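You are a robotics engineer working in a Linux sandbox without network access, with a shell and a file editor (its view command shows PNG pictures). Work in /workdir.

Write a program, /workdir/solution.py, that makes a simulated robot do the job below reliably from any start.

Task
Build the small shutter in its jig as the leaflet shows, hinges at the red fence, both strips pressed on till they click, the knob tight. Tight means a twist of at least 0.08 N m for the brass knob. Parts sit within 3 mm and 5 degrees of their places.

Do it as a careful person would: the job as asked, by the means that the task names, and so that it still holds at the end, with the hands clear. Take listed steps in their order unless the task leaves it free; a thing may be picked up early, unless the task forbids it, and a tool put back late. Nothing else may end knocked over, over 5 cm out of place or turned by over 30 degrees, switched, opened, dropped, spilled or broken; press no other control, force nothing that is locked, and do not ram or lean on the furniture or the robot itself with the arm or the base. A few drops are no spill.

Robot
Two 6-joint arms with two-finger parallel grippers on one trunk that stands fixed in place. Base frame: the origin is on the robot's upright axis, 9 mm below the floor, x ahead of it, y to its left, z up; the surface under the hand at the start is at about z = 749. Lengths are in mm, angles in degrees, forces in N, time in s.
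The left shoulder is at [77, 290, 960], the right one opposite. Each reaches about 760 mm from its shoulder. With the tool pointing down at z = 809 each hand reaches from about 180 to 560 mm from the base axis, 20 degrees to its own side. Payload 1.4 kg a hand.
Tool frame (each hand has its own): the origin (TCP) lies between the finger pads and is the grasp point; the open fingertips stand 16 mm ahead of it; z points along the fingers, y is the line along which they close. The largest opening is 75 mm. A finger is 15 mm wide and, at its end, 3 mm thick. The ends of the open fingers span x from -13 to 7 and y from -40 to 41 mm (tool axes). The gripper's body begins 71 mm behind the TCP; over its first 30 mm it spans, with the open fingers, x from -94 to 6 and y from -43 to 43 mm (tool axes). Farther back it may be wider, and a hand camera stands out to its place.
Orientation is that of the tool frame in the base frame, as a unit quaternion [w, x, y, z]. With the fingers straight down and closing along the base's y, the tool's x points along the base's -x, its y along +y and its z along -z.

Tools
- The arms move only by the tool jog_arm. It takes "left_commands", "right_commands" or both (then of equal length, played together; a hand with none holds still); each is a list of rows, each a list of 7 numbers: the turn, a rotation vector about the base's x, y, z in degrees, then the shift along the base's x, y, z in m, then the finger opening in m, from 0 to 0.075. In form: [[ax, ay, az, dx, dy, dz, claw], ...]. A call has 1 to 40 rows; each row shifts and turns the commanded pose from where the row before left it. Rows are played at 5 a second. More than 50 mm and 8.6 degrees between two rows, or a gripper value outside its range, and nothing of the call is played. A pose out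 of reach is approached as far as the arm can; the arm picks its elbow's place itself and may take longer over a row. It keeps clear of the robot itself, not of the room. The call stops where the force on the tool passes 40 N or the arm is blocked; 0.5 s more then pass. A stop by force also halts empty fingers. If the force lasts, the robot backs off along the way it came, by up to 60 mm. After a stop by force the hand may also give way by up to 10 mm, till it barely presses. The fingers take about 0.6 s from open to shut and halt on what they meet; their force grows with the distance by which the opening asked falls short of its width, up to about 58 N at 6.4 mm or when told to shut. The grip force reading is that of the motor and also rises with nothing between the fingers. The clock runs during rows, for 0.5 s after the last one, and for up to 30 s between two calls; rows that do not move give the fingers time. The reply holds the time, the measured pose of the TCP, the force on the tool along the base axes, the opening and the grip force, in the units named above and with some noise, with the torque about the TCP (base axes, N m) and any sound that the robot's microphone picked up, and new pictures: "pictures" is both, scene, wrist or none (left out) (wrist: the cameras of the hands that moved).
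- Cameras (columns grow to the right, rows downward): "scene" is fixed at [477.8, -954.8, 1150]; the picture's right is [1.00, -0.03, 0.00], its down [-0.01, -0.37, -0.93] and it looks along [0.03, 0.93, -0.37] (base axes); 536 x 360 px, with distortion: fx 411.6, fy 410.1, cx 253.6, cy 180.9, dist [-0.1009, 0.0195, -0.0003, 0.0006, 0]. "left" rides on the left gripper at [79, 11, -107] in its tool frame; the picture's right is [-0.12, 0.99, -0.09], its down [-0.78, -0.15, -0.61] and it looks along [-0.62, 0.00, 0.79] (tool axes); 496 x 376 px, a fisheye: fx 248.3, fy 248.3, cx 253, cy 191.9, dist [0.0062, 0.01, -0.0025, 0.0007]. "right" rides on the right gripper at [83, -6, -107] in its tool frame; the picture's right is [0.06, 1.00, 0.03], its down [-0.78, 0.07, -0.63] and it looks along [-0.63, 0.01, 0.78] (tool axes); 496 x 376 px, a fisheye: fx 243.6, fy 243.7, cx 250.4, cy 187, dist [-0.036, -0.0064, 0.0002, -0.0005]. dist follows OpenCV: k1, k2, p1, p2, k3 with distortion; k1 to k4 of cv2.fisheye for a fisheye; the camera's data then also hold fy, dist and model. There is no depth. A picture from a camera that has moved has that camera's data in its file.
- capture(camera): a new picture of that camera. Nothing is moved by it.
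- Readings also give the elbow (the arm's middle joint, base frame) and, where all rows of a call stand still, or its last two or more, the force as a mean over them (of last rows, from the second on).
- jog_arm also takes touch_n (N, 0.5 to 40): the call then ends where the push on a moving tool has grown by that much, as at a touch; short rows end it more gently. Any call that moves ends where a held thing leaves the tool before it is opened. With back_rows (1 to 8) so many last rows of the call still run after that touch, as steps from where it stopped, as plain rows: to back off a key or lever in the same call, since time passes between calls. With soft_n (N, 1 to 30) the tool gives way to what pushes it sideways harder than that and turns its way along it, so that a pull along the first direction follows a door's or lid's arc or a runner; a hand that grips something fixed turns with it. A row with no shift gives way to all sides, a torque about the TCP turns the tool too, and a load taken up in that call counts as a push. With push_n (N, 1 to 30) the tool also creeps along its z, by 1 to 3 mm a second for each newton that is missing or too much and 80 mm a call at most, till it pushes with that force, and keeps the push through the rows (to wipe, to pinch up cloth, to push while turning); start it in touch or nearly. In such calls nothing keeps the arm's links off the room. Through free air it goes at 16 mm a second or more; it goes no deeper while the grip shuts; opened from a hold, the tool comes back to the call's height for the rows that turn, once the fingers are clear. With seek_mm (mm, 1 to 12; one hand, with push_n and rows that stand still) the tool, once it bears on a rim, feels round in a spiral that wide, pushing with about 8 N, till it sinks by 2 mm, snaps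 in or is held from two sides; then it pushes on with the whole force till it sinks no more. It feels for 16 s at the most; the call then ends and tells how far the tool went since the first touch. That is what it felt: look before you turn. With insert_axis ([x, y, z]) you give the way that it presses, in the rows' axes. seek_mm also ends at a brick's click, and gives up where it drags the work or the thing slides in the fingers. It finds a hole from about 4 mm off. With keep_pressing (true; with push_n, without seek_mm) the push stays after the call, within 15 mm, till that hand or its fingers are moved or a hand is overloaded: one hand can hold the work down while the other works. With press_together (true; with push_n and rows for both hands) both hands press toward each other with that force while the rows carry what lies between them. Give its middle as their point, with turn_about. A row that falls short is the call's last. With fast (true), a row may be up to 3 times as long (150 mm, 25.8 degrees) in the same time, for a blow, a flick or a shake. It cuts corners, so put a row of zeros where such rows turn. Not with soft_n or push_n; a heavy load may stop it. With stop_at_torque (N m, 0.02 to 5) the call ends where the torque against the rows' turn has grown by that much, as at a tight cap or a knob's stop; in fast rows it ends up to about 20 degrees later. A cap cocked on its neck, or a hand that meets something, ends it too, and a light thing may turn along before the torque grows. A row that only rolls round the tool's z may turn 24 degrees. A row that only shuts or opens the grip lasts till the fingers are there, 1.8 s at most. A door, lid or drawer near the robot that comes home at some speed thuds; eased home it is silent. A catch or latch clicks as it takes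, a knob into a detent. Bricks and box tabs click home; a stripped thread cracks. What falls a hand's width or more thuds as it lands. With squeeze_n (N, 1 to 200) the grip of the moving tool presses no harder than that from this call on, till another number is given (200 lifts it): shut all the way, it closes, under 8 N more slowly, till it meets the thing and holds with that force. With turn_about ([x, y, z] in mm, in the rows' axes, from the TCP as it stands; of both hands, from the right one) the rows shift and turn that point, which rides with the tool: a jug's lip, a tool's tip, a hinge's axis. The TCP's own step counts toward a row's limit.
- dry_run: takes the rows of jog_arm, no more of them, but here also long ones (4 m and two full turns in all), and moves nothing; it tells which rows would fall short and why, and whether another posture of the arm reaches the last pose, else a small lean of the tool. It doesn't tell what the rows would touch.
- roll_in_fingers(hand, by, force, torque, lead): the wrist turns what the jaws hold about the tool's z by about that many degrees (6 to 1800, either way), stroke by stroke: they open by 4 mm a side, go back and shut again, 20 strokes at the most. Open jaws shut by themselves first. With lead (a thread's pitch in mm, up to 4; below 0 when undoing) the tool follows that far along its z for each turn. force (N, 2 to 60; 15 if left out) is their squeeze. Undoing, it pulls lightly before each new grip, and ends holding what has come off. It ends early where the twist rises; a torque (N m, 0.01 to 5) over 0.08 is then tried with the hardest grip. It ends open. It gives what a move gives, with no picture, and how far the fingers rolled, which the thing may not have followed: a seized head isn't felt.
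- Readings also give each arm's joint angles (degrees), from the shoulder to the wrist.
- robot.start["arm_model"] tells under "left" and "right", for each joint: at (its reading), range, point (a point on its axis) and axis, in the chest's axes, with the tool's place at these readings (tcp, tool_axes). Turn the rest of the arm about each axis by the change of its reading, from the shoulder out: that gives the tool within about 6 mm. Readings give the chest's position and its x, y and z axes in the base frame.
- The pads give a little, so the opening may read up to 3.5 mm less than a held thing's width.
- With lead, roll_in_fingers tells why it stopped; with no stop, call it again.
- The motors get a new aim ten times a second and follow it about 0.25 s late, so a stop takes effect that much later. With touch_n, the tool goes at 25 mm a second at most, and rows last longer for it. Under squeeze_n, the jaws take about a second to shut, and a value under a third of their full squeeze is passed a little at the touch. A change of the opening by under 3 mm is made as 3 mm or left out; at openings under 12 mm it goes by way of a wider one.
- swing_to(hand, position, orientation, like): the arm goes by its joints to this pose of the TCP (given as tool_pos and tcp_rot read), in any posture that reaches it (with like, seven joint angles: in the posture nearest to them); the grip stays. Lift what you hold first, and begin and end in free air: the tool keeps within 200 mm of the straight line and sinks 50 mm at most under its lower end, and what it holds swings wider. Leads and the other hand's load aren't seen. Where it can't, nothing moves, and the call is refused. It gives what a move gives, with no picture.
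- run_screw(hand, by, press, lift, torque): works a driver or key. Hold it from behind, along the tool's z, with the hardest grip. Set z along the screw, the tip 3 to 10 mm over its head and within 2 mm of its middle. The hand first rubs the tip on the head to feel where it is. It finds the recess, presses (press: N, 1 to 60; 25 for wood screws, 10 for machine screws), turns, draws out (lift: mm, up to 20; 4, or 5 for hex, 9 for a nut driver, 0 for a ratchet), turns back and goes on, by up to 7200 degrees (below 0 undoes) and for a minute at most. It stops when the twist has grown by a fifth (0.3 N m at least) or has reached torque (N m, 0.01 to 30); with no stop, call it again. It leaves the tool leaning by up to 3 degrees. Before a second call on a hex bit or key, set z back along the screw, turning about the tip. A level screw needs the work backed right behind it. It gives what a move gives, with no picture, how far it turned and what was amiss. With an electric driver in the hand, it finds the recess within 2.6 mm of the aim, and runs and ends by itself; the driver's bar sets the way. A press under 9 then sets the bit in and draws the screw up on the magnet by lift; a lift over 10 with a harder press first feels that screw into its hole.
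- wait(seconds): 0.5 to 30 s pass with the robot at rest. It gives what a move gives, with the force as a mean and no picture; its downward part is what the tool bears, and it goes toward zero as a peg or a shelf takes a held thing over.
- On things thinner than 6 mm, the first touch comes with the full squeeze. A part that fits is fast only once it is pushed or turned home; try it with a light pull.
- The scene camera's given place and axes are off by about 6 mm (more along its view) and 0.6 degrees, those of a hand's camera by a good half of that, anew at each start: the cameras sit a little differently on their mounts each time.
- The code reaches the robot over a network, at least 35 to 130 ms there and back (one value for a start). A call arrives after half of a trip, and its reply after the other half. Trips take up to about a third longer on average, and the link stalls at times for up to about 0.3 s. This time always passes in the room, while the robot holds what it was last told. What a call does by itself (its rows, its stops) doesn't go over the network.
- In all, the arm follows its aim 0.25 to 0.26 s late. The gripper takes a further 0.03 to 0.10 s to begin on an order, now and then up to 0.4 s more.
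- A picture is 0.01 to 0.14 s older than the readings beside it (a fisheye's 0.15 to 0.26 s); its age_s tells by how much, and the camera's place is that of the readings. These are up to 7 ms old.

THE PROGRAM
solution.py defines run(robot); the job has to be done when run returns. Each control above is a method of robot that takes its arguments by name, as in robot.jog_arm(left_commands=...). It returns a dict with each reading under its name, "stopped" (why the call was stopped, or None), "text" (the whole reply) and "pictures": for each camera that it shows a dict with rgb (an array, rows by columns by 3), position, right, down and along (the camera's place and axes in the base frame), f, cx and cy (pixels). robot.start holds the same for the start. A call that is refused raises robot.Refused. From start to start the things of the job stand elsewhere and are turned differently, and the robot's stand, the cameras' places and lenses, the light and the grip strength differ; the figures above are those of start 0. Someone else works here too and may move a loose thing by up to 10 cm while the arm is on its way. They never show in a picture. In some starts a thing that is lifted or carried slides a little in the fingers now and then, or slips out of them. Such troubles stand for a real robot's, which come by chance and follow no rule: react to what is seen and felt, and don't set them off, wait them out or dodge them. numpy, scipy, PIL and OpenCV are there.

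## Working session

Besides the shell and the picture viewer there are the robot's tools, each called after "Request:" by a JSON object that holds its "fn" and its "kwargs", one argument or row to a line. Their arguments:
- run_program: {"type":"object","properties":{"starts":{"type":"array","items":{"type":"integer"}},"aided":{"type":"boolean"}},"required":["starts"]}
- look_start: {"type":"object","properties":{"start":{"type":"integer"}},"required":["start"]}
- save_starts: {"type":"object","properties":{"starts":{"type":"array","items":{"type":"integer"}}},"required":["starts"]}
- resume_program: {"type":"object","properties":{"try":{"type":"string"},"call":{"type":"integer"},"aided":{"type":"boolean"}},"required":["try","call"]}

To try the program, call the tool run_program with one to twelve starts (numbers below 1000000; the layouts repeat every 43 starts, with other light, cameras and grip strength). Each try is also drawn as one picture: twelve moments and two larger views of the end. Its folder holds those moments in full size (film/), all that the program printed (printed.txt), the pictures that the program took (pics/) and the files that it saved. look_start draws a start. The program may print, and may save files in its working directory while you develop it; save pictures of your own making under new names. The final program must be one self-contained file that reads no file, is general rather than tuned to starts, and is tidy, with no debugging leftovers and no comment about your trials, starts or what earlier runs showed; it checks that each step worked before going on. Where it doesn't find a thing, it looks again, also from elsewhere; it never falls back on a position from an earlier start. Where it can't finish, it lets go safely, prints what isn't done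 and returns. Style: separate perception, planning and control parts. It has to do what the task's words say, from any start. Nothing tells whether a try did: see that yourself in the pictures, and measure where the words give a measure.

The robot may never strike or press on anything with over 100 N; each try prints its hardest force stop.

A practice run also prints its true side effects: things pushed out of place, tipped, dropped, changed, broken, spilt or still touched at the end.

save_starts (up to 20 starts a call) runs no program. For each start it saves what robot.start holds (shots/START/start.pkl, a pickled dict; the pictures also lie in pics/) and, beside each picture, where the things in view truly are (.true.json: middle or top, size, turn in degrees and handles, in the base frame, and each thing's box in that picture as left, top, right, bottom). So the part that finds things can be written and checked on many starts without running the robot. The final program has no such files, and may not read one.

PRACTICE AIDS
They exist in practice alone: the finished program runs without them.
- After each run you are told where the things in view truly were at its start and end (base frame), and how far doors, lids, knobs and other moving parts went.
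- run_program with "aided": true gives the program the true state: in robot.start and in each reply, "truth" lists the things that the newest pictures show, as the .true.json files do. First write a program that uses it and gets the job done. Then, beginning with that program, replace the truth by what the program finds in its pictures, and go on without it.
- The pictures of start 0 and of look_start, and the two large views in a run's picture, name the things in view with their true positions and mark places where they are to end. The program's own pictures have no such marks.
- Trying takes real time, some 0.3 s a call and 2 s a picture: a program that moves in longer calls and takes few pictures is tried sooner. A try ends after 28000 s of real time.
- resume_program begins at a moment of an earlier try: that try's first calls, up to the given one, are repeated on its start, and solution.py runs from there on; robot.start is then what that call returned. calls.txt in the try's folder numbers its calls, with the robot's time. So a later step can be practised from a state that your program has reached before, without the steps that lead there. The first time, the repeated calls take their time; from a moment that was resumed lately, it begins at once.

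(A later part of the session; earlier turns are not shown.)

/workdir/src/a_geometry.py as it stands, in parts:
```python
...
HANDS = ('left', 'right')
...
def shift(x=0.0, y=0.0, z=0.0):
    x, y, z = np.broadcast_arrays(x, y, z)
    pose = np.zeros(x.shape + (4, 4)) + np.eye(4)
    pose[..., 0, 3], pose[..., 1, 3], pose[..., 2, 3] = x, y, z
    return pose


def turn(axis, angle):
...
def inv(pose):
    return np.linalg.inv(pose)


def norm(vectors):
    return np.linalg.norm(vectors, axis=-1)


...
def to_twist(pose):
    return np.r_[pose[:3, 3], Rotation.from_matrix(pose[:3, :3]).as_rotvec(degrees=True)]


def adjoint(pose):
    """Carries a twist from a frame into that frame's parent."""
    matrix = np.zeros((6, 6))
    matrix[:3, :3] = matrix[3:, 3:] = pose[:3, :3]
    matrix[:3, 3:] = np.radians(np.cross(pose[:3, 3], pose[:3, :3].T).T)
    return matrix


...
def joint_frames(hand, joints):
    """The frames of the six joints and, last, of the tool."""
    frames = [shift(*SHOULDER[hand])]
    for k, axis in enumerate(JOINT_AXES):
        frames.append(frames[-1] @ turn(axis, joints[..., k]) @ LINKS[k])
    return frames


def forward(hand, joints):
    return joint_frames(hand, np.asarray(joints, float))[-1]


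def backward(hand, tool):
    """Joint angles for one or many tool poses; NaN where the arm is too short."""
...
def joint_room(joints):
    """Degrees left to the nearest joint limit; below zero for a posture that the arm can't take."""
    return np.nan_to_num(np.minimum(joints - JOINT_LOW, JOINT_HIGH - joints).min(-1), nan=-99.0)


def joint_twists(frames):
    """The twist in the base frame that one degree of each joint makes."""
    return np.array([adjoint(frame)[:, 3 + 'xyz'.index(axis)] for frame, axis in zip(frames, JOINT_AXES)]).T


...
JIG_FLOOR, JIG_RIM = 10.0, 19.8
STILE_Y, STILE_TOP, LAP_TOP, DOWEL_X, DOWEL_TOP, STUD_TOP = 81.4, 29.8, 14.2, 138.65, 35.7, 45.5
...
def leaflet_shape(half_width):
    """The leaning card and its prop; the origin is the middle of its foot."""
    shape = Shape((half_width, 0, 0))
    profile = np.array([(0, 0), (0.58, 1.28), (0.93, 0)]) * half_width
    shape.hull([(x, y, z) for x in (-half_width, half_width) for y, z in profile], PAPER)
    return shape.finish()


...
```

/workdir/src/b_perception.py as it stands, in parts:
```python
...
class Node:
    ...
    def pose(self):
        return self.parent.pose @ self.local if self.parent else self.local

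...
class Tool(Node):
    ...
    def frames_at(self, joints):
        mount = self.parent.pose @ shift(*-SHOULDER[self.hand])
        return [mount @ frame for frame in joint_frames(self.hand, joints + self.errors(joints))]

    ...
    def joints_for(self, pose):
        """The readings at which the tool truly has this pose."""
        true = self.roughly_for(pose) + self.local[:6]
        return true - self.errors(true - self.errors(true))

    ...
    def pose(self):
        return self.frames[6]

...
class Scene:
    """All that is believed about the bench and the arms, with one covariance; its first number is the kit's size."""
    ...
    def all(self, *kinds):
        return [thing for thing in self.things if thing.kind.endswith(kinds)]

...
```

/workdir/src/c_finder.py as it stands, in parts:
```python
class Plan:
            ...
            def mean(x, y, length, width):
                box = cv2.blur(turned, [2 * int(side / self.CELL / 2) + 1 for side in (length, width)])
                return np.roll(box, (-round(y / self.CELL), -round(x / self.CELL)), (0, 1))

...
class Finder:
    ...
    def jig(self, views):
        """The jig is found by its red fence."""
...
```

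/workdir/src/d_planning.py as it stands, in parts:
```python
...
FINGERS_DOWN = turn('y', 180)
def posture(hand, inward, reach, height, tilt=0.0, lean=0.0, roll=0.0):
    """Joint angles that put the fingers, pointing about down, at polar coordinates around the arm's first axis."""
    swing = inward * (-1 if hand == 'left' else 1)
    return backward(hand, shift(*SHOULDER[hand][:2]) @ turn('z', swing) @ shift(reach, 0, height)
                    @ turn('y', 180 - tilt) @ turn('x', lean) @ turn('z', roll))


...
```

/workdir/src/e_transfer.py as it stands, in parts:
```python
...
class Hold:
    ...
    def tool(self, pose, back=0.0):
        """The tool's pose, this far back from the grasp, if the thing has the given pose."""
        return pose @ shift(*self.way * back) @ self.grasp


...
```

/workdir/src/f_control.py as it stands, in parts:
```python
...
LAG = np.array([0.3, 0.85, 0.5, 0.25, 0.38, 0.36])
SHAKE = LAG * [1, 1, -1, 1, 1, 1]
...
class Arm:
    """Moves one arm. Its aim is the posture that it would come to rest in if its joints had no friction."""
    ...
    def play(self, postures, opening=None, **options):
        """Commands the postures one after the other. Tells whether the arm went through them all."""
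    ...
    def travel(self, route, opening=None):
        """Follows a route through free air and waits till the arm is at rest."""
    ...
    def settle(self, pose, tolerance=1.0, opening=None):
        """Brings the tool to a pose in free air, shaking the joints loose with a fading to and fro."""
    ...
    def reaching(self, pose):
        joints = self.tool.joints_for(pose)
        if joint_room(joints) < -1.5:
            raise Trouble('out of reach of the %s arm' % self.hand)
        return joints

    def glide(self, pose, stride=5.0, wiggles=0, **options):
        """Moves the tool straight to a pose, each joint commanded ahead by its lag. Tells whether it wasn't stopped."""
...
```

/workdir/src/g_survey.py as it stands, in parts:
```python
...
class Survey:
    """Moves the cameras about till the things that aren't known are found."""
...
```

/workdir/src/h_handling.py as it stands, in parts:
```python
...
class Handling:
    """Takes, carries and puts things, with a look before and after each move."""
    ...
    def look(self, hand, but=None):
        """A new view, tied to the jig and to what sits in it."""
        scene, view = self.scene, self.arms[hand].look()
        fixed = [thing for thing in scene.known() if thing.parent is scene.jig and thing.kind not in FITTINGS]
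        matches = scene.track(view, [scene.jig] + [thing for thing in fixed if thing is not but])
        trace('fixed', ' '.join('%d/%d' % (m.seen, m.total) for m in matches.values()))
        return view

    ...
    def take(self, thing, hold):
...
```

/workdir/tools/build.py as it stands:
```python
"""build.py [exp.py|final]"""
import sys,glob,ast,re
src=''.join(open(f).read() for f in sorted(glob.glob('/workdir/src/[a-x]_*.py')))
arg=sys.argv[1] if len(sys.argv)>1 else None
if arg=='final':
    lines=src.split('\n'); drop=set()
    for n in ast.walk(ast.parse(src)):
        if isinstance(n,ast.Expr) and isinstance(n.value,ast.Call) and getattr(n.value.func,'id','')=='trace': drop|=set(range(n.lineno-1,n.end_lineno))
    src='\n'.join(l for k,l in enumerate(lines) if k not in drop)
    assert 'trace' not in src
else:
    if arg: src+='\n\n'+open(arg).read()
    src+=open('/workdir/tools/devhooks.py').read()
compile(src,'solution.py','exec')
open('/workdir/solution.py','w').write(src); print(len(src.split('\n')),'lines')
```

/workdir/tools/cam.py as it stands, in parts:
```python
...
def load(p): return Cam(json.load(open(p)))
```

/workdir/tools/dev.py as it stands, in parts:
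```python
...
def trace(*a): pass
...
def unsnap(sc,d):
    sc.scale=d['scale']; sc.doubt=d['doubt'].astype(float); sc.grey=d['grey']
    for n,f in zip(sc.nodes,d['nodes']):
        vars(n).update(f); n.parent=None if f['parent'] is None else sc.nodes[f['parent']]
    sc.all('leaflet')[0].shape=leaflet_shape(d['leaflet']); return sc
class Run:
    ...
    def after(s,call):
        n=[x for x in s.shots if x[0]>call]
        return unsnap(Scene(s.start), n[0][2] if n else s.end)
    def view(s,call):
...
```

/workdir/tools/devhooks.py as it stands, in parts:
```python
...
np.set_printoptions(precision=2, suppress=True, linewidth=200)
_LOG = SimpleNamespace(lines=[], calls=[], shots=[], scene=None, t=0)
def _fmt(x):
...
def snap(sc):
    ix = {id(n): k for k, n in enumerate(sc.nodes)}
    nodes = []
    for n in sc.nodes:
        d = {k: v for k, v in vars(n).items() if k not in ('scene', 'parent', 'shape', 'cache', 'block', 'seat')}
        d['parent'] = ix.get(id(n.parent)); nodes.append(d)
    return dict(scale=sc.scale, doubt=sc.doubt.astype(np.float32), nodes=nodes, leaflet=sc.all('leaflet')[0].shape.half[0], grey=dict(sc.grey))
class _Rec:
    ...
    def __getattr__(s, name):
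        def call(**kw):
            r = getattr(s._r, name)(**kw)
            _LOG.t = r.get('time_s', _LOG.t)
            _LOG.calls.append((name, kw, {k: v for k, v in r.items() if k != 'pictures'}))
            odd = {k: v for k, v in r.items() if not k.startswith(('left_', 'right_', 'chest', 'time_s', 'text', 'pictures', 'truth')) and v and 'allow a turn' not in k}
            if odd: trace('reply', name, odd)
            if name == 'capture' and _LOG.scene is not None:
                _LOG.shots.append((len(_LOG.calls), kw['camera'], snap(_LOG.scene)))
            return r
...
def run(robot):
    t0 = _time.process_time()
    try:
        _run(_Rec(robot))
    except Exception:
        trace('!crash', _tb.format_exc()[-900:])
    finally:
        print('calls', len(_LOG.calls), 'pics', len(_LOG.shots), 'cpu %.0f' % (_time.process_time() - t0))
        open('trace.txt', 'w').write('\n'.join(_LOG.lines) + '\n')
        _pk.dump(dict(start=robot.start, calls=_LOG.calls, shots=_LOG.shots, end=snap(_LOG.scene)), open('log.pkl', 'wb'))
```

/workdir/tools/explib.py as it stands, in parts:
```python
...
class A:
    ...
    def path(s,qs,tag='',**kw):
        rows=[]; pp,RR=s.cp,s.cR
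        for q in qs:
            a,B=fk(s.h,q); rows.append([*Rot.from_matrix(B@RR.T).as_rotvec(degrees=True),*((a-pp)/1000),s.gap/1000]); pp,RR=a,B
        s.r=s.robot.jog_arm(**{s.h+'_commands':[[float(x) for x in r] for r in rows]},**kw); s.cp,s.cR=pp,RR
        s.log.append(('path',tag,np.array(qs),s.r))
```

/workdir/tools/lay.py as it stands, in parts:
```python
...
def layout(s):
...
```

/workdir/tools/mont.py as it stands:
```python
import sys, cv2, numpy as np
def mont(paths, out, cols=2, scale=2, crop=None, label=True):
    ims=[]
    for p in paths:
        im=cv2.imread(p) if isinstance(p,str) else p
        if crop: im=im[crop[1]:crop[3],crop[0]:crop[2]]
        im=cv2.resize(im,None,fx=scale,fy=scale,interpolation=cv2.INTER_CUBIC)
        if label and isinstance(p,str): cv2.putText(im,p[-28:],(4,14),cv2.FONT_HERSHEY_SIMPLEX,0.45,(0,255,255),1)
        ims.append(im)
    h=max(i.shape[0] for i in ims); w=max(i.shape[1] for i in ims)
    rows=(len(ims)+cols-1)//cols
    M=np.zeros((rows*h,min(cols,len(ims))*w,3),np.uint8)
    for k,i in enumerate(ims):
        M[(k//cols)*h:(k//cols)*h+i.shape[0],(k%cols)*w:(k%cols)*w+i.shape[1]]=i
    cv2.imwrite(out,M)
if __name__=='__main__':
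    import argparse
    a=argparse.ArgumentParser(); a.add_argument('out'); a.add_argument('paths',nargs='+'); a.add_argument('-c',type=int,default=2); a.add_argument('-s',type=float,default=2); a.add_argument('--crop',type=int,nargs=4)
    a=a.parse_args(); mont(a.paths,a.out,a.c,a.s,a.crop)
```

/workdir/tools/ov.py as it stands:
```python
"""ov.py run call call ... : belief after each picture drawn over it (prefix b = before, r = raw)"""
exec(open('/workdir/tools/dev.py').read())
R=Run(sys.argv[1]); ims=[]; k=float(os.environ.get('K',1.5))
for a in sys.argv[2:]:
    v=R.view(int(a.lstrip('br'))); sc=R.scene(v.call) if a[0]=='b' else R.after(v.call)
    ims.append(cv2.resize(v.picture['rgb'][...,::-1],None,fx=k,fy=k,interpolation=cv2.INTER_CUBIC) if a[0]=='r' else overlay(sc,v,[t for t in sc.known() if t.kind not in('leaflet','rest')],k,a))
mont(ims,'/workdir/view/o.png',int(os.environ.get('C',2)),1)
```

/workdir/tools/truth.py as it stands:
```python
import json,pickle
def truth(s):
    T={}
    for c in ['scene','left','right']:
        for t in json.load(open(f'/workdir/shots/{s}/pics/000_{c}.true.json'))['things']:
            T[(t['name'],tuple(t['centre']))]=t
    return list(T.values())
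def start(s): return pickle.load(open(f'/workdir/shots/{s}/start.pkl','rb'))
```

View /workdir/view/o.png

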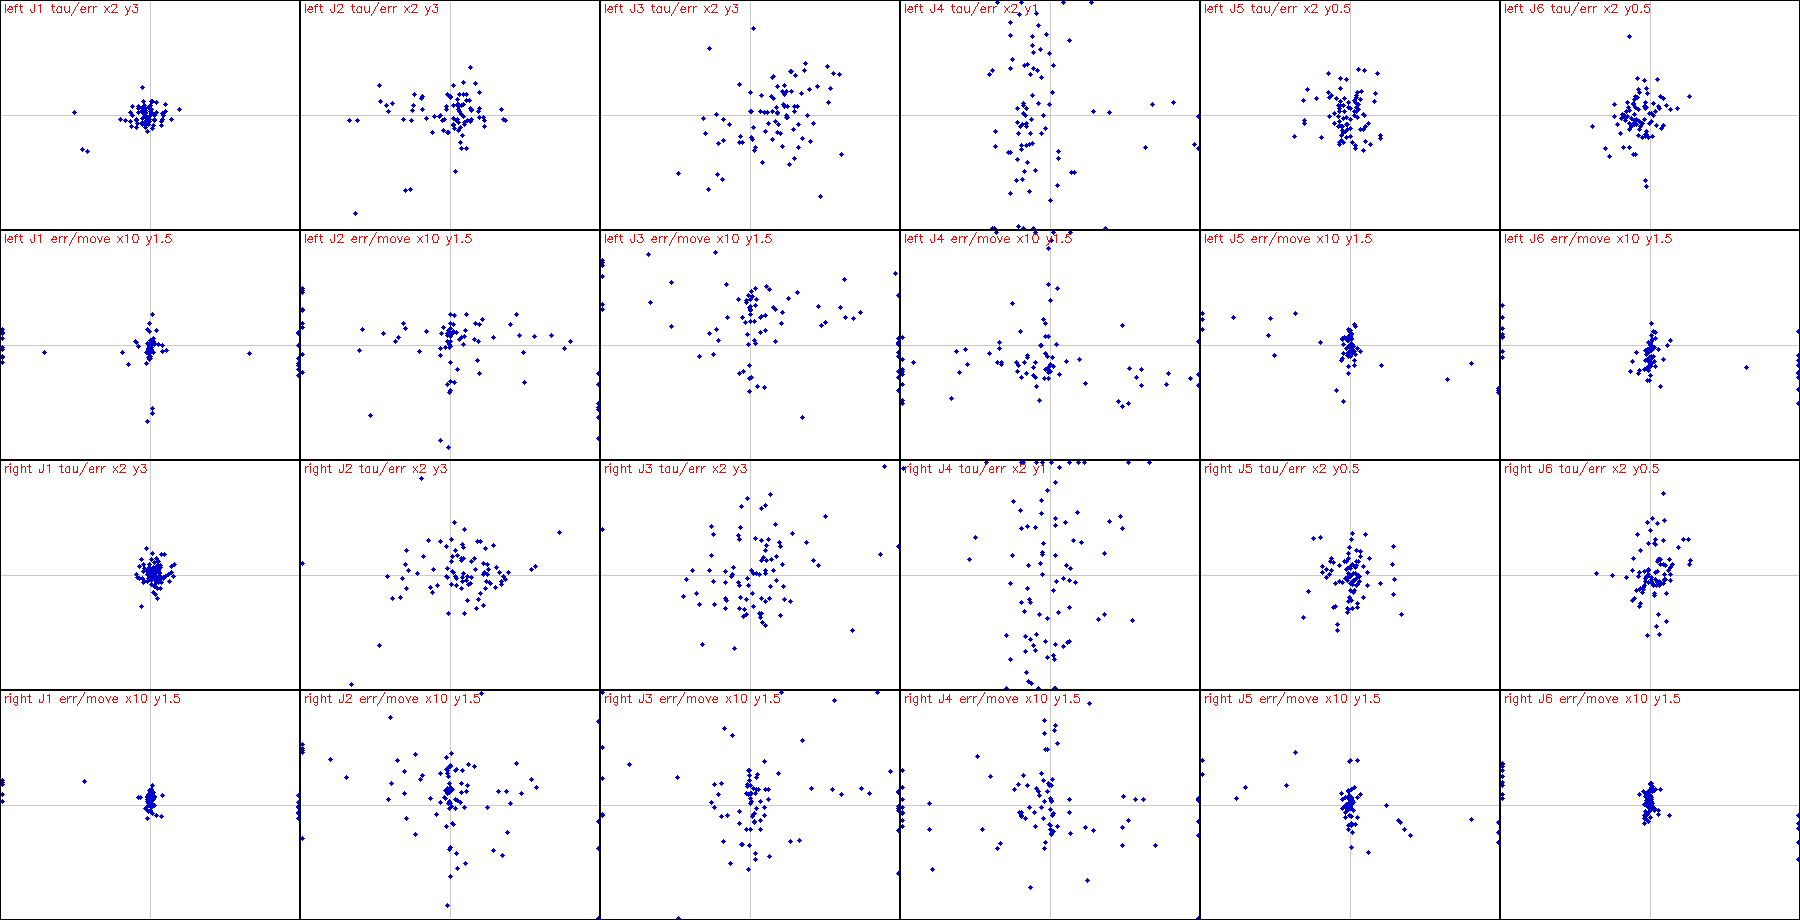

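```bash
cd /workdir; python3 - <<'EOF'
p='/workdir/tools/devhooks.py'; s=open(p).read()
s=s.replace("""            r = getattr(s._r, name)(**kw)
""","""            if _LOG.calls and (_LOG.calls[-1][0] == 'capture' or name == 'capture'): _LOG.snaps[len(_LOG.calls)] = snap(_LOG.scene)
            r = getattr(s._r, name)(**kw)
""").replace("kw['camera'], snap(_LOG.scene)))","kw['camera'], _LOG.snaps.get(len(_LOG.calls) - 1) or snap(_LOG.scene)))").replace("shots=[], scene","shots=[], snaps={}, scene").replace("shots=_LOG.shots,","shots=_LOG.shots, snaps=_LOG.snaps,")
s+='''
def revive(robot, name, call=None):
    d = _pk.load(open('/workdir/runs/%s/log.pkl' % name, 'rb')); sc = Scene(d['start'])
    d = d['end'] if call is None else d['snaps'][call]
    sc.scale = d['scale']; sc.doubt = d['doubt'].astype(float); sc.grey = d['grey']
    for n, f in zip(sc.nodes, d['nodes']):
        vars(n).update(f); n.parent = None if f['parent'] is None else sc.nodes[f['parent']]
    sc.all('leaflet')[0].shape = leaflet_shape(d['leaflet'])
    arms = {hand: Arm(robot, sc, hand) for hand in HANDS}
    keep, sc.calibrate_mount = sc.calibrate_mount, lambda v: None
    robot.start = dict(robot.start, pictures=_pk.load(open('/workdir/runs/%s/log.pkl' % name, 'rb'))['start']['pictures'])
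    survey = Survey(sc, arms, robot.start); survey.views = []; sc.calibrate_mount = keep
    return sc, arms, survey
'''
open(p,'w').write(s)
p='/workdir/tools/dev.py'; s=open(p).read()
s=s.replace("""        n=[x for x in s.shots if x[0]>call]
        return unsnap(Scene(s.start), n[0][2] if n else s.end)""","""        return unsnap(Scene(s.start), s.snaps.get(call,s.end))""")
open(p,'w').write(s)
EOF
cat > exp/b.py <<'EOF'
def run(robot):
    scene, arms, survey = revive(robot, '012_start16'); H = Handling(scene, arms, survey)
    arm = arms['left']; s = scene.scale; t0 = arm.tool.pose
    arm.glide(shift(z=30) @ t0, 10)
    R = turn('z', 0) @ FINGERS_DOWN
    def at(x, z):
        o = [scene.jig.pose @ shift(x*s, -STILE_Y*s, (JIG_FLOOR+STILE_TOP+7)*s + z) @ turn('z', a) @ FINGERS_DOWN @ shift(z=-16) for a in range(0, 360, 30)]
        return max(o, key=lambda p: joint_room(arm.tool.joints_for(p)) - abs(arm.tool.joints_for(p)[5])/5)
    def rep(tag, p):
        r = arm.reply; fr = joint_frames('left', arm.tool.joints); J = adjoint(shift(*-fr[6][:3,3])) @ joint_twists(fr)
        F = r.get('left_mean force', r['left_contact_force'])
        trace('!' + tag, to_twist(inv(p) @ arm.tool.pose)[:3], F, 'dq', arm.tool.joints - arm.aim, 'tau', J[:3].T @ F * .0573 + J[3:].T @ r['left_wrist_torque'])
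    arm.travel([arm.reaching(at(-112, 45))], 0)
    arm.settle(at(-112, 10))
    for z in (0, -5, -10, -15, -20, -26, -32, -40):
        q = arm.reaching(at(-112, z))
        if not arm.play([q] * 3): break
        rep('p%d' % z, at(-112, 0))
    arm.travel([arm.reaching(at(-112, 50)), arm.reaching(at(112, 50))])
    arm.settle(at(112, 6))
    for n in (5, 12, 20, 30):
        arm.play([arm.aim] * 8, push_n=n); rep('n%d' % n, at(112, 0))
    arm.play([arm.aim] * 3); rep('after', at(112, 0))
    arm.travel([arm.reaching(at(112, 60))]); rep('up', at(112, 60))
    arm.settle(at(0, 45), opening=45)
    arm.glide(at(0, 12))
    arm.take(robot.roll_in_fingers(hand='left', by=1800, force=30, torque=0.15, lead=0.8))
    print(arm.reply['text'][-400:]); rep('rolled', at(0, 12))
    arm.take(robot.roll_in_fingers(hand='left', by=720, force=30, torque=0.15, lead=0.8))
    rep('rolled', at(0, 12))
    arm.look()
EOF
python3 tools/build.py exp/b.py
```

```text
1862 lines
```

Request:
{"fn": "resume_program", "kwargs": {
  "try": "012_start16",
  "call": 236,
  "aided": true
}}

```text
start 16: the program ran to its end; ended at 657 s after 31 calls; force stops 0; side effects: the hand isn't clear of shutter knob stile; picture: runs/013_start16/film.png
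truly, at the start (base frame, mm): hinged stile middle [435.0, -230.0, 755.0], turned -164.0 degrees; studded stile middle [393.0, -153.0, 760.0], turned -160.0 degrees; cross rail middle [395.0, 381.0, 745.0], turned 19.0 degrees; cross rail middle [556.0, 395.0, 745.0], turned -54.0 degrees; louver slat middle [238.0, 495.0, 757.0], turned -81.0 degrees; louver slat middle [243.0, 466.0, 757.0], turned -81.0 degrees; louver slat middle [247.0, 438.0, 757.0], turned -81.0 degrees; louver slat middle [252.0, 409.0, 757.0], turned -81.0 degrees; louver slat middle [256.0, 381.0, 757.0], turned -81.0 degrees; louver slat middle [261.0, 352.0, 757.0], turned -81.0 degrees; louver slat middle [266.0, 323.0, 757.0], turned -81.0 degrees; louver slat middle [270.0, 295.0, 757.0], turned -81.0 degrees; two-hole strip middle [542.0, -365.0, 755.0], turned -160.0 degrees; three-hole strip middle [514.0, -296.0, 755.0], turned -154.0 degrees; brass knob middle [472.0, 175.0, 750.0], turned 121.0 degrees; slat rack middle [254.0, 395.0, 746.0], turned -81.0 degrees
truly, at the end (base frame, mm): hinged stile middle [444.0, 78.0, 764.0], turned -77.0 degrees; studded stile middle [288.0, 41.0, 769.0], turned -77.0 degrees; cross rail middle [334.0, 189.0, 768.0], turned 104.0 degrees; cross rail middle [395.0, -70.0, 768.0], turned -77.0 degrees; louver slat middle [353.0, 120.0, 773.0], turned -76.0 degrees; louver slat middle [256.0, 381.0, 757.0], turned -81.0 degrees; louver slat middle [261.0, 353.0, 757.0], turned -81.0 degrees; louver slat middle [265.0, 324.0, 757.0], turned -81.0 degrees; louver slat middle [343.0, 152.0, 762.0], turned -76.0 degrees; two-hole strip middle [448.0, 79.0, 785.0], turned -77.0 degrees; three-hole strip middle [288.0, 41.0, 780.0], turned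 -77.0 degrees; brass knob middle [288.0, 41.0, 800.0], turned -61.0 degrees; slat rack middle [254.0, 396.0, 746.0], turned -81.0 degrees; strip rest middle [525.0, -329.0, 745.0], turned -68.0 degrees; shutter leaflet middle [677.0, 51.0, 870.0], turned -73.0 degrees
02 -0.45 -0.3   0.06 -0.01  0.01]
6|476 !p-5 [-2.63  0.36 -0.63] [-0.13, 0.4, 3.42] dq [ 0.06 -1.06 -0.29  0.57  0.1   0.06] tau [ 0.06 -0.76 -0.34  0.25 -0.05  0.01]
7|477 !p-10 [-2.73  0.55  0.31] [-0.74, 0.5, 7.19] dq [ 0.1  -1.68 -0.6   1.52  0.09  0.08] tau [ 0.01 -1.61 -0.7   0.51 -0.04 -0.03]
8|478 !p-15 [-2.77  0.27  0.45] [-0.9, 0.7, 11.46] dq [ 0.07 -2.47 -0.9   2.63  0.12  0.08] tau [-0.   -2.5  -1.11  0.86 -0.07  0.01]
9|479 !p-20 [-2.78  0.05  0.52] [-1.42, 1.22, 15.41] dq [ 0.02 -3.3  -1.18  3.74  0.09 -0.  ] tau [ 0.04 -3.4  -1.44  1.15 -0.1  -0.02]
10|481 !p-26 [-2.77  0.05  0.76] [-2.46, 1.23, 20.5] dq [ 0.03 -4.25 -1.51  5.07  0.08  0.01] tau [-0.14 -4.54 -1.88  1.53 -0.03 -0.02]
11|482 !p-32 [-2.83  0.56  0.92] [-1.9, 0.77, 25.65] dq [ 0.15 -4.93 -2.22  6.86  0.08  0.02] tau [-0.14 -5.86 -2.83  1.67 -0.08 -0.02]
12|483 !p-40 [-1.93  0.18  2.77] [-1.68, 0.65, 30.19] dq [ 0.13 -5.74 -2.78  8.85  0.11  0.03] tau [-0.18 -7.02 -3.53  1.84 -0.07  0.03]
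18|501 !n5 [-3.83 -0.36  0.99] [-0.52, 0.5, 2.64] dq [ 0.01  0.45  0.88 -2.34 -0.04 -0.05] tau [-0.05 -1.01 -0.32  0.29  0.07 -0.01]
19|503 !n12 [-3.68  0.06  1.62] [1.79, -2.15, 9.77] dq [ 0.06  0.27  1.36 -2.77 -0.03 -0.05] tau [ 0.13 -4.55 -2.75 -0.18  0.02 -0.03]
20|505 !n20 [-3.55 -0.32  2.62] [1.95, -2.56, 16.59] dq [ 0.01  0.35  1.43 -2.9  -0.04 -0.05] tau [ 0.11 -7.48 -4.21  0.05  0.07 -0.07]
21|507 !n30 [-3.4  -0.68  3.75] [0.32, -0.11, 23.51] dq [ 0.02  0.32  1.75 -3.26  0.15 -0.04] tau [ 0.1  -9.92 -4.68  1.09  0.08  0.  ]
22|508 !after [-3.4  -0.68  3.75] [-0.75, 1.2, 26.16] dq [ 0.02  0.32  1.75 -3.26  0.15 -0.04] tau [  0.03 -10.74  -4.67   1.65   0.09   0.02]
23|510 !up [-3.62  0.15 61.59] [2.67, -4.06, 10.17] dq [ 0.01  1.27  0.75 -0.38  0.1  -0.1 ] tau [-0.06 -5.07 -3.48 -0.7   0.01 -0.04]
, 0.0]
right_contact_force: [2.5, -1.1, 1.5]
right_mean force: [2.13, -1.31, 0.93]
right_wrist_torque: [0.01, 0.01, 0.02]
right_finger_gap: 52.2
right_gripper_force: 0.0
right_joint angles: [-39.6, 9.5, 0.0, 96.5, 74.1, 90.1, -0.3]
right_elbow: [108.9, -340.2, 1220.1]
chest position: [-0.0, 0.0, 960.0]
chest axes: [[1.0, 0.0, 0.0], [0.0, 1.0, 0.0], [0.0, 0.0, 1.0]]
fingers rolled: 102.0
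strokes: 4
29|586 !rolled [-1.24  1.46 10.41] [-0.74, 0.94, 1.56] dq [ -6.58 -10.3   19.9   -9.83  -0.34 117.12] tau [-0.   -0.39  0.07  0.19  0.02 -0.02]
30|657 !rolled [2.18 2.86 9.81] [0.08, -0.89, 1.65] dq [-7.71 -7.15 14.86 -6.69 -1.51 93.53] tau [-0.2  -0.65 -0.62 -0.17  0.01  0.04]
calls 31 pics 1 cpu 0
```

```bash
cd /workdir; grep -v '!\|settle' runs/013_start16/trace.txt | cut -c1-300; grep reply runs/012_start16/trace.txt; python3 - <<'EOF'
exec(open('/workdir/tools/dev.py').read())
R=Run('013_start16')
for n in (18,28,29): print([l for l in R.calls[n][2]['text'].split('\n') if not l.startswith(('right','chest'))])
print([t for t in R.calls[-1][2]['truth'] if 'knob' in t['name'] or 'three' in t['name'] or 'studd' in t['name']])
EOF
cat runs/013_start16/calls.txt | tail -5;  grep -v guess runs/012_start16/trace.txt | cut -c1-150 | awk -F'|' '$1>200' | grep 'inserted\|lined'; ls runs/013_start16/pics; python3 tools/mont.py view/o.png $(ls runs/013_start16/pics/*left.png | tail -1) -s 2
```

```text
29|586 reply roll_in_fingers {'fingers rolled': 102.0, 'strokes': 4}
30|657 reply roll_in_fingers {'fingers rolled': 25.0, 'strokes': 3}
['time_s: 502.8', 'left_tool_pos: [317.6, -64.3, 800.1]', 'left_tcp_rot: [0.003, 0.402, 0.916, 0.004]', 'left_contact_force: [3.2, -2.5, 11.4]', 'left_mean force: [1.79, -2.15, 9.77]', 'left_wrist_torque: [0.04, 0.05, 0.03]', 'left_finger_gap: 0.0', 'left_gripper_force: 40.6', 'left_joint angles: [54.2, 58.1, 0.0, 59.1, 62.7, 90.5, 6.8]', 'left_elbow: [203.0, 102.0, 1099.0]', "left joints allow a turn about the tool's z of: [130.0, -110.0]"]
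['time_s: 585.9', 'left_tool_pos: [293.2, 41.8, 800.4]', 'left_tcp_rot: [-0.012, 0.997, 0.076, 0.001]', 'left_contact_force: [-0.3, 1.8, 0.8]', 'left_mean force: [-0.74, 0.94, 1.56]', 'left_wrist_torque: [-0.1, 0.02, -0.03]', 'left_finger_gap: 74.9', 'left_gripper_force: 0.1', 'left_joint angles: [54.8, 25.6, 0.0, 116.9, 38.6, 90.8, -116.5]', 'left_elbow: [137.0, 189.9, 1197.9]', 'fingers rolled: 102.0', 'strokes: 4']
['time_s: 656.9', 'left_tool_pos: [292.1, 45.4, 801.7]', 'left_tcp_rot: [-0.025, 0.963, 0.268, 0.01]', 'left_contact_force: [-0.2, -0.4, 1.1]', 'left_mean force: [0.08, -0.89, 1.65]', 'left_wrist_torque: [-0.01, 0.02, -0.01]', 'left_finger_gap: 74.5', 'left_gripper_force: 0.1', 'left_joint angles: [55.9, 28.7, 0.0, 111.9, 41.8, 92.0, -92.9]', 'left_elbow: [141.9, 178.1, 1192.0]', 'fingers rolled: 25.0', 'strokes: 3']
[{'name': 'studded stile', 'centre': [288.0, 41.0, 769.0], 'size': [299.0, 30.0, 44.0], 'yaw': -77.0, 'tilt': 0, 'foot_top_z': [747.0, 791.0]}, {'name': 'three-hole strip', 'centre': [288.0, 41.0, 780.0], 'size': [299.0, 30.0, 7.0], 'yaw': -77.0, 'tilt': 0, 'foot_top_z': [777.0, 783.0]}, {'name': 'brass knob', 'centre': [288.0, 41.0, 800.0], 'size': [26.0, 26.0, 25.0], 'yaw': -61.0, 'tilt': 0, 'foot_top_z': [787.0, 812.0]}]
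263 522.0 s jog_arm
264 524.4 s jog_arm
265 585.9 s roll_in_fingers
266 656.9 s roll_in_fingers
267 657.0 s capture
209|412 lined [-0.55 -1.58  0.26 -0.01  0.08  0.29] [0.67 0.44 0.83 1.2  0.6  0.17]
211|414 lined [-0.5   0.59  0.26  0.04  0.02 -0.2 ] [0.66 0.41 0.83 1.29 0.6  0.16]
212|416 inserted 12.70 [-1.15  0.43 13.97  0.06  0.02 -0.07] [-3.9, -4.9, 0.3] 29.20
213|418 inserted 0 [-0.67  1.24  1.7  -0.04 -0.06 -0.03] [-0.8, -2.0, 0.3] 29.20
214|419 inserted -3 [0.29 0.94 0.92 0.07 0.04 0.02] [-0.3, -2.4, 0.7] 29.20
231|455 lined [ 0.35 -0.29 -1.12 -0.02  0.09 -0.01] [0.54 1.02 1.11 1.21 1.17 0.83]
232|457 inserted 5.70 [-0.6   0.39  5.23 -0.02  0.14  0.08] [0.9, -0.7, -2.2] 24.50
233|458 inserted 0 [-0.39 -0.09  4.94 -0.    0.12  0.1 ] [-0.1, 0.1, 1.4] 24.50
234|459 inserted -3 [-0.51 -0.05  4.67  0.    0.07  0.3 ] [0.2, -1.1, 5.4] 24.50
314_left.json
314_left.png
```

View /workdir/view/o.png

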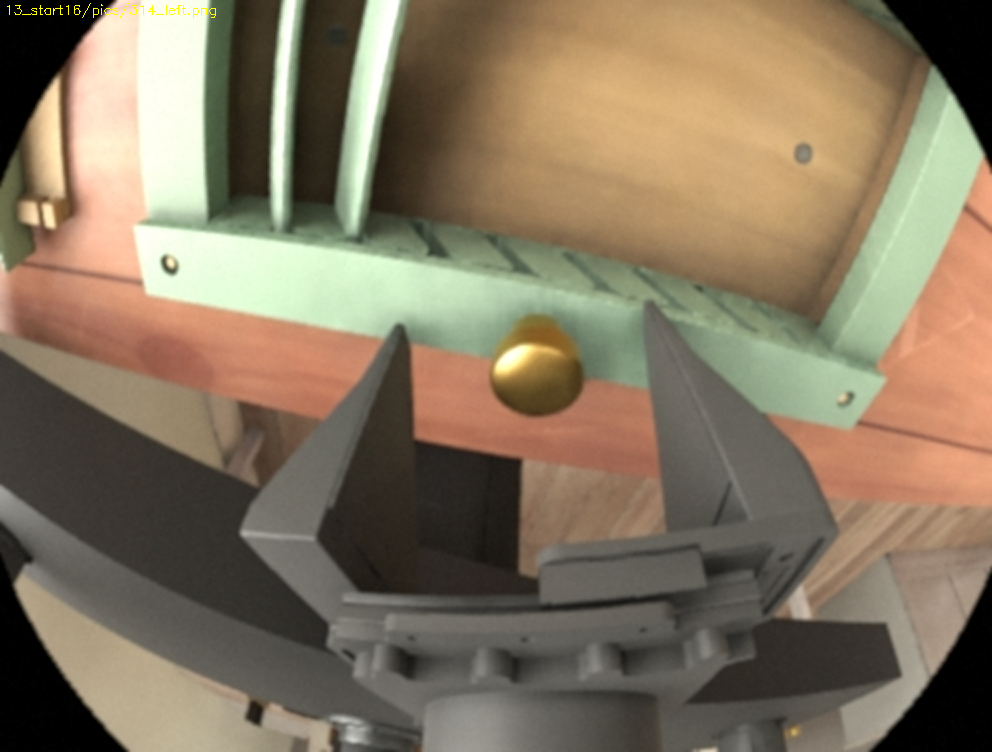

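```bash
cd /workdir
cat > exp/c.py <<'EOF'
def run(robot):
    scene = Scene(robot.start); arms = {hand: Arm(robot, scene, hand) for hand in HANDS}
    rng = np.random.default_rng(1); out = []
    for h in sorted(HANDS, key=lambda hand: -abs(scene.tools[hand].pose[1, 3])): arms[h].travel([posture(h, 0, 290, 960)])
    for h in HANDS:
        arm = arms[h]
        for k in range(7):
            while True:
                a = rng.uniform([-15, 250, 830, -15, -30, -90], [15, 380, 850, 35, 30, 90]); q0 = posture(h, *a)
                if joint_room(q0) > 10 and joint_room(backward(h, shift(z=-22) @ forward(h, q0))) > 8: break
            P0 = forward(h, q0); path = lambda n: backward(h, shift(z=-22 * np.array(n)) @ P0); q1 = path([1.])[0]
            ff = LAG * np.clip((q1 - q0) / 0.25, -1, 1); alt = lambda n: ((-1.) ** np.arange(n))[:, None] * SHAKE
            lin = lambda n: np.arange(1, n + 1) / n; ease = np.sin(lin(8) * np.pi / 2) ** 2
            S = {'ff': list(path(lin(5)) + ff) + [q1 + ff, q1], 'none': list(path(lin(5))) + [q1],
                 'ffhold': list(path(ease) + ff) + [q1 + ff], 'half': list(path(ease) + .5 * ff) + [q1 + .5 * ff],
                 'd1': list(path(ease) + alt(8)) + list(q1 + alt(2) * .8) + [q1],
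                 'd1.4': list(path(ease) + 1.4 * alt(8)) + list(q1 + alt(4) * [[1.3], [1.1], [.9], [.7]]) + [q1],
                 'halfd': list(path(ease) + .5 * ff + .7 * alt(8)) + list(q1 + .3 * ff + alt(2) * .7) + [q1]}
            arm.travel([q0])
            for name, rows in S.items():
                arm.settle(arm.tool.frames_at(q0)[6], 0.8); e0 = arm.tool.joints - q0
                arm.play(rows); out.append((h, name, q0, q1, e0, arm.tool.joints - q1))
        arm.travel([posture(h, 0, 290, 960)])
    import pickle; pickle.dump(out, open('out.pkl', 'wb'))
EOF
python3 tools/build.py exp/c.py
```

```text
1855 lines
```

Request:
{"fn": "run_program", "kwargs": {
  "starts": [40,83,126],
  "aided": true
}}

```text
start 40: the program ran to its end; ended at 897 s after 342 calls; force stops 0; side effects: none; picture: runs/014_start40/film.png
truly, at the start (base frame, mm): hinged stile middle [635.0, -231.0, 763.0], turned 4.0 degrees; studded stile middle [597.0, -336.0, 768.0], turned -6.0 degrees; cross rail middle [621.0, 325.0, 753.0], turned 174.0 degrees; cross rail middle [691.0, 259.0, 753.0], turned 3.0 degrees; louver slat middle [492.0, 394.0, 765.0], turned -88.0 degrees; louver slat middle [493.0, 364.0, 765.0], turned -88.0 degrees; louver slat middle [494.0, 334.0, 765.0], turned -88.0 degrees; louver slat middle [495.0, 304.0, 765.0], turned -88.0 degrees; louver slat middle [496.0, 273.0, 765.0], turned -88.0 degrees; louver slat middle [497.0, 243.0, 765.0], turned -88.0 degrees; louver slat middle [497.0, 213.0, 765.0], turned -88.0 degrees; louver slat middle [498.0, 183.0, 765.0], turned -88.0 degrees; two-hole strip middle [535.0, -420.0, 762.0], turned -176.0 degrees; three-hole strip middle [526.0, -486.0, 762.0], turned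 -176.0 degrees; brass knob middle [698.0, -88.0, 758.0], turned 159.0 degrees; strip rest middle [529.0, -450.0, 752.0], turned -93.0 degrees
truly, at the end (base frame, mm): hinged stile middle [635.0, -231.0, 763.0], turned 4.0 degrees; studded stile middle [597.0, -336.0, 768.0], turned -6.0 degrees; cross rail middle [621.0, 325.0, 753.0], turned 174.0 degrees; cross rail middle [691.0, 259.0, 753.0], turned 3.0 degrees; louver slat middle [492.0, 394.0, 765.0], turned -88.0 degrees; louver slat middle [493.0, 364.0, 765.0], turned -88.0 degrees; louver slat middle [494.0, 334.0, 765.0], turned -88.0 degrees; louver slat middle [495.0, 304.0, 765.0], turned -88.0 degrees; louver slat middle [496.0, 273.0, 765.0], turned -88.0 degrees; louver slat middle [497.0, 243.0, 765.0], turned -88.0 degrees; louver slat middle [497.0, 213.0, 765.0], turned -88.0 degrees; louver slat middle [498.0, 183.0, 765.0], turned -88.0 degrees; two-hole strip middle [535.0, -420.0, 762.0], turned -176.0 degrees; three-hole strip middle [526.0, -486.0, 762.0], turned -176.0 degrees; brass knob middle [698.0, -88.0, 758.0], turned 159.0 degrees; slat rack middle [495.0, 288.0, 753.0], turned -88.0 degrees
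calls 342 pics 0 cpu 2

start 83: the program ran to its end; ended at 1039 s after 397 calls; force stops 0; side effects: none; picture: runs/014_start83/film.png
truly, at the start (base frame, mm): hinged stile middle [635.0, -231.0, 763.0], turned 4.0 degrees; studded stile middle [597.0, -336.0, 768.0], turned -6.0 degrees; cross rail middle [621.0, 325.0, 753.0], turned 174.0 degrees; cross rail middle [691.0, 259.0, 753.0], turned 3.0 degrees; louver slat middle [492.0, 394.0, 765.0], turned -88.0 degrees; louver slat middle [493.0, 364.0, 765.0], turned -88.0 degrees; louver slat middle [494.0, 334.0, 765.0], turned -88.0 degrees; louver slat middle [495.0, 304.0, 765.0], turned -88.0 degrees; louver slat middle [496.0, 274.0, 765.0], turned -88.0 degrees; louver slat middle [496.0, 243.0, 765.0], turned -88.0 degrees; louver slat middle [497.0, 213.0, 765.0], turned -88.0 degrees; louver slat middle [498.0, 183.0, 765.0], turned -88.0 degrees; two-hole strip middle [535.0, -420.0, 762.0], turned -176.0 degrees; three-hole strip middle [526.0, -486.0, 762.0], turned -176.0 degrees; brass knob middle [698.0, -88.0, 758.0], turned 159.0 degrees; slat rack middle [495.0, 289.0, 753.0], turned -88.0 degrees
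truly, at the end (base frame, mm): hinged stile middle [635.0, -231.0, 763.0], turned 4.0 degrees; studded stile middle [597.0, -336.0, 768.0], turned -6.0 degrees; cross rail middle [621.0, 325.0, 753.0], turned 174.0 degrees; cross rail middle [691.0, 259.0, 753.0], turned 3.0 degrees; louver slat middle [492.0, 394.0, 765.0], turned -88.0 degrees; louver slat middle [493.0, 364.0, 765.0], turned -88.0 degrees; louver slat middle [494.0, 334.0, 765.0], turned -88.0 degrees; louver slat middle [495.0, 304.0, 765.0], turned -88.0 degrees; louver slat middle [496.0, 274.0, 765.0], turned -88.0 degrees; louver slat middle [496.0, 243.0, 765.0], turned -88.0 degrees; louver slat middle [497.0, 213.0, 765.0], turned -88.0 degrees; louver slat middle [498.0, 183.0, 765.0], turned -88.0 degrees; two-hole strip middle [535.0, -420.0, 762.0], turned -176.0 degrees; three-hole strip middle [526.0, -486.0, 762.0], turned -176.0 degrees; brass knob middle [698.0, -88.0, 758.0], turned 159.0 degrees; slat rack middle [495.0, 289.0, 753.0], turned -88.0 degrees
calls 397 pics 0 cpu 2

start 126: the program ran to its end; ended at 902 s after 343 calls; force stops 0; side effects: none; picture: runs/014_start126/film.png
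truly, at the start (base frame, mm): hinged stile middle [635.0, -231.0, 763.0], turned 4.0 degrees; studded stile middle [597.0, -336.0, 768.0], turned -6.0 degrees; cross rail middle [621.0, 325.0, 753.0], turned 174.0 degrees; cross rail middle [691.0, 259.0, 753.0], turned 3.0 degrees; louver slat middle [492.0, 394.0, 765.0], turned -88.0 degrees; louver slat middle [493.0, 364.0, 765.0], turned -88.0 degrees; louver slat middle [494.0, 334.0, 765.0], turned -88.0 degrees; louver slat middle [495.0, 304.0, 765.0], turned -88.0 degrees; louver slat middle [496.0, 274.0, 765.0], turned -88.0 degrees; louver slat middle [496.0, 243.0, 765.0], turned -88.0 degrees; louver slat middle [497.0, 213.0, 765.0], turned -88.0 degrees; louver slat middle [498.0, 183.0, 765.0], turned -88.0 degrees; two-hole strip middle [535.0, -420.0, 762.0], turned -176.0 degrees; three-hole strip middle [526.0, -486.0, 762.0], turned -176.0 degrees; brass knob middle [698.0, -88.0, 758.0], turned 159.0 degrees; strip rest middle [529.0, -450.0, 752.0], turned -93.0 degrees
truly, at the end (base frame, mm): hinged stile middle [635.0, -231.0, 763.0], turned 4.0 degrees; studded stile middle [597.0, -336.0, 768.0], turned -6.0 degrees; cross rail middle [621.0, 325.0, 753.0], turned 174.0 degrees; cross rail middle [691.0, 259.0, 753.0], turned 3.0 degrees; louver slat middle [492.0, 394.0, 765.0], turned -88.0 degrees; louver slat middle [493.0, 364.0, 765.0], turned -88.0 degrees; louver slat middle [494.0, 334.0, 765.0], turned -88.0 degrees; louver slat middle [495.0, 304.0, 765.0], turned -88.0 degrees; louver slat middle [496.0, 274.0, 765.0], turned -88.0 degrees; louver slat middle [496.0, 243.0, 765.0], turned -88.0 degrees; louver slat middle [497.0, 213.0, 765.0], turned -88.0 degrees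; louver slat middle [498.0, 183.0, 765.0], turned -88.0 degrees; two-hole strip middle [535.0, -420.0, 762.0], turned -176.0 degrees; three-hole strip middle [526.0, -486.0, 762.0], turned -176.0 degrees; brass knob middle [698.0, -88.0, 758.0], turned 159.0 degrees; slat rack middle [495.0, 289.0, 753.0], turned -88.0 degrees
calls 343 pics 0 cpu 2
```

```bash
cd /workdir; python3 - <<'EOF'
exec(open('/workdir/tools/dev.py').read())
A=[]
for f in sorted(glob.glob('runs/014*/out.pkl')):
    o=pickle.load(open(f,'rb')); A+=o
    for h in HANDS: print(f[5:18],h,'lag',np.nanmedian([np.where(abs(q1-q0)>1,-e*np.sign(q1-q0),np.nan)[1:4] for hh,n,q0,q1,e0,e in o if n=='none' and hh==h],0))
tw=lambda h,q,e:(forward(h,q+e)-forward(h,q))[:3,3]
for n in dict.fromkeys(a[1] for a in A):
    B=[a for a in A if a[1]==n]; E=np.array([tw(a[0],a[3],a[5]) for a in B]); E0=np.array([tw(a[0],a[2],a[4]) for a in B])
    print('%7s'%n,'lat0 %.2f lat %.2f max %.2f z %.2f+-%.2f'%(np.sqrt((norm(E0[:,:2])**2).mean()),np.sqrt((norm(E[:,:2])**2).mean()),norm(E[:,:2]).max(),E[:,2].mean(),E[:,2].std()),'bias',np.mean([a[5]*np.sign(a[3]-a[2]) for a in B],0)[1:4],'sd',np.std([a[5] for a in B],0))
EOF
```

```text
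014_start126/ left lag [0.77 0.33 0.27]
014_start126/ right lag [0.61 0.41 0.28]
014_start40/o left lag [0.7  0.39 0.41]
014_start40/o right lag [0.57 0.45 0.28]
014_start83/o left lag [0.69 0.48 0.45]
014_start83/o right lag [0.57 0.47 0.31]
     ff lat0 0.79 lat 1.23 max 2.53 z -0.71+-1.01 bias [ 0.14  0.01 -0.1 ] sd [0.08 0.21 0.18 0.2  0.08 0.11]
   none lat0 0.65 lat 3.16 max 5.05 z 4.97+-0.88 bias [-0.67 -0.43 -0.33] sd [0.07 0.16 0.21 0.18 0.09 0.11]
 ffhold lat0 0.68 lat 1.54 max 3.81 z -1.30+-0.68 bias [ 0.18  0.12 -0.01] sd [0.08 0.18 0.22 0.25 0.06 0.1 ]
   half lat0 0.65 lat 1.31 max 2.32 z 1.82+-0.90 bias [-0.21 -0.2  -0.18] sd [0.05 0.2  0.24 0.26 0.07 0.13]
     d1 lat0 0.70 lat 1.53 max 3.55 z 1.55+-0.89 bias [-0.27 -0.04  0.03] sd [0.09 0.16 0.19 0.16 0.1  0.15]
   d1.4 lat0 0.66 lat 1.01 max 1.95 z 0.61+-0.80 bias [-0.09 -0.02  0.02] sd [0.1  0.2  0.17 0.17 0.08 0.14]
  halfd lat0 0.61 lat 0.94 max 1.79 z 0.43+-0.94 bias [-0.04 -0.05 -0.06] sd [0.09 0.18 0.15 0.17 0.11 0.12]
```

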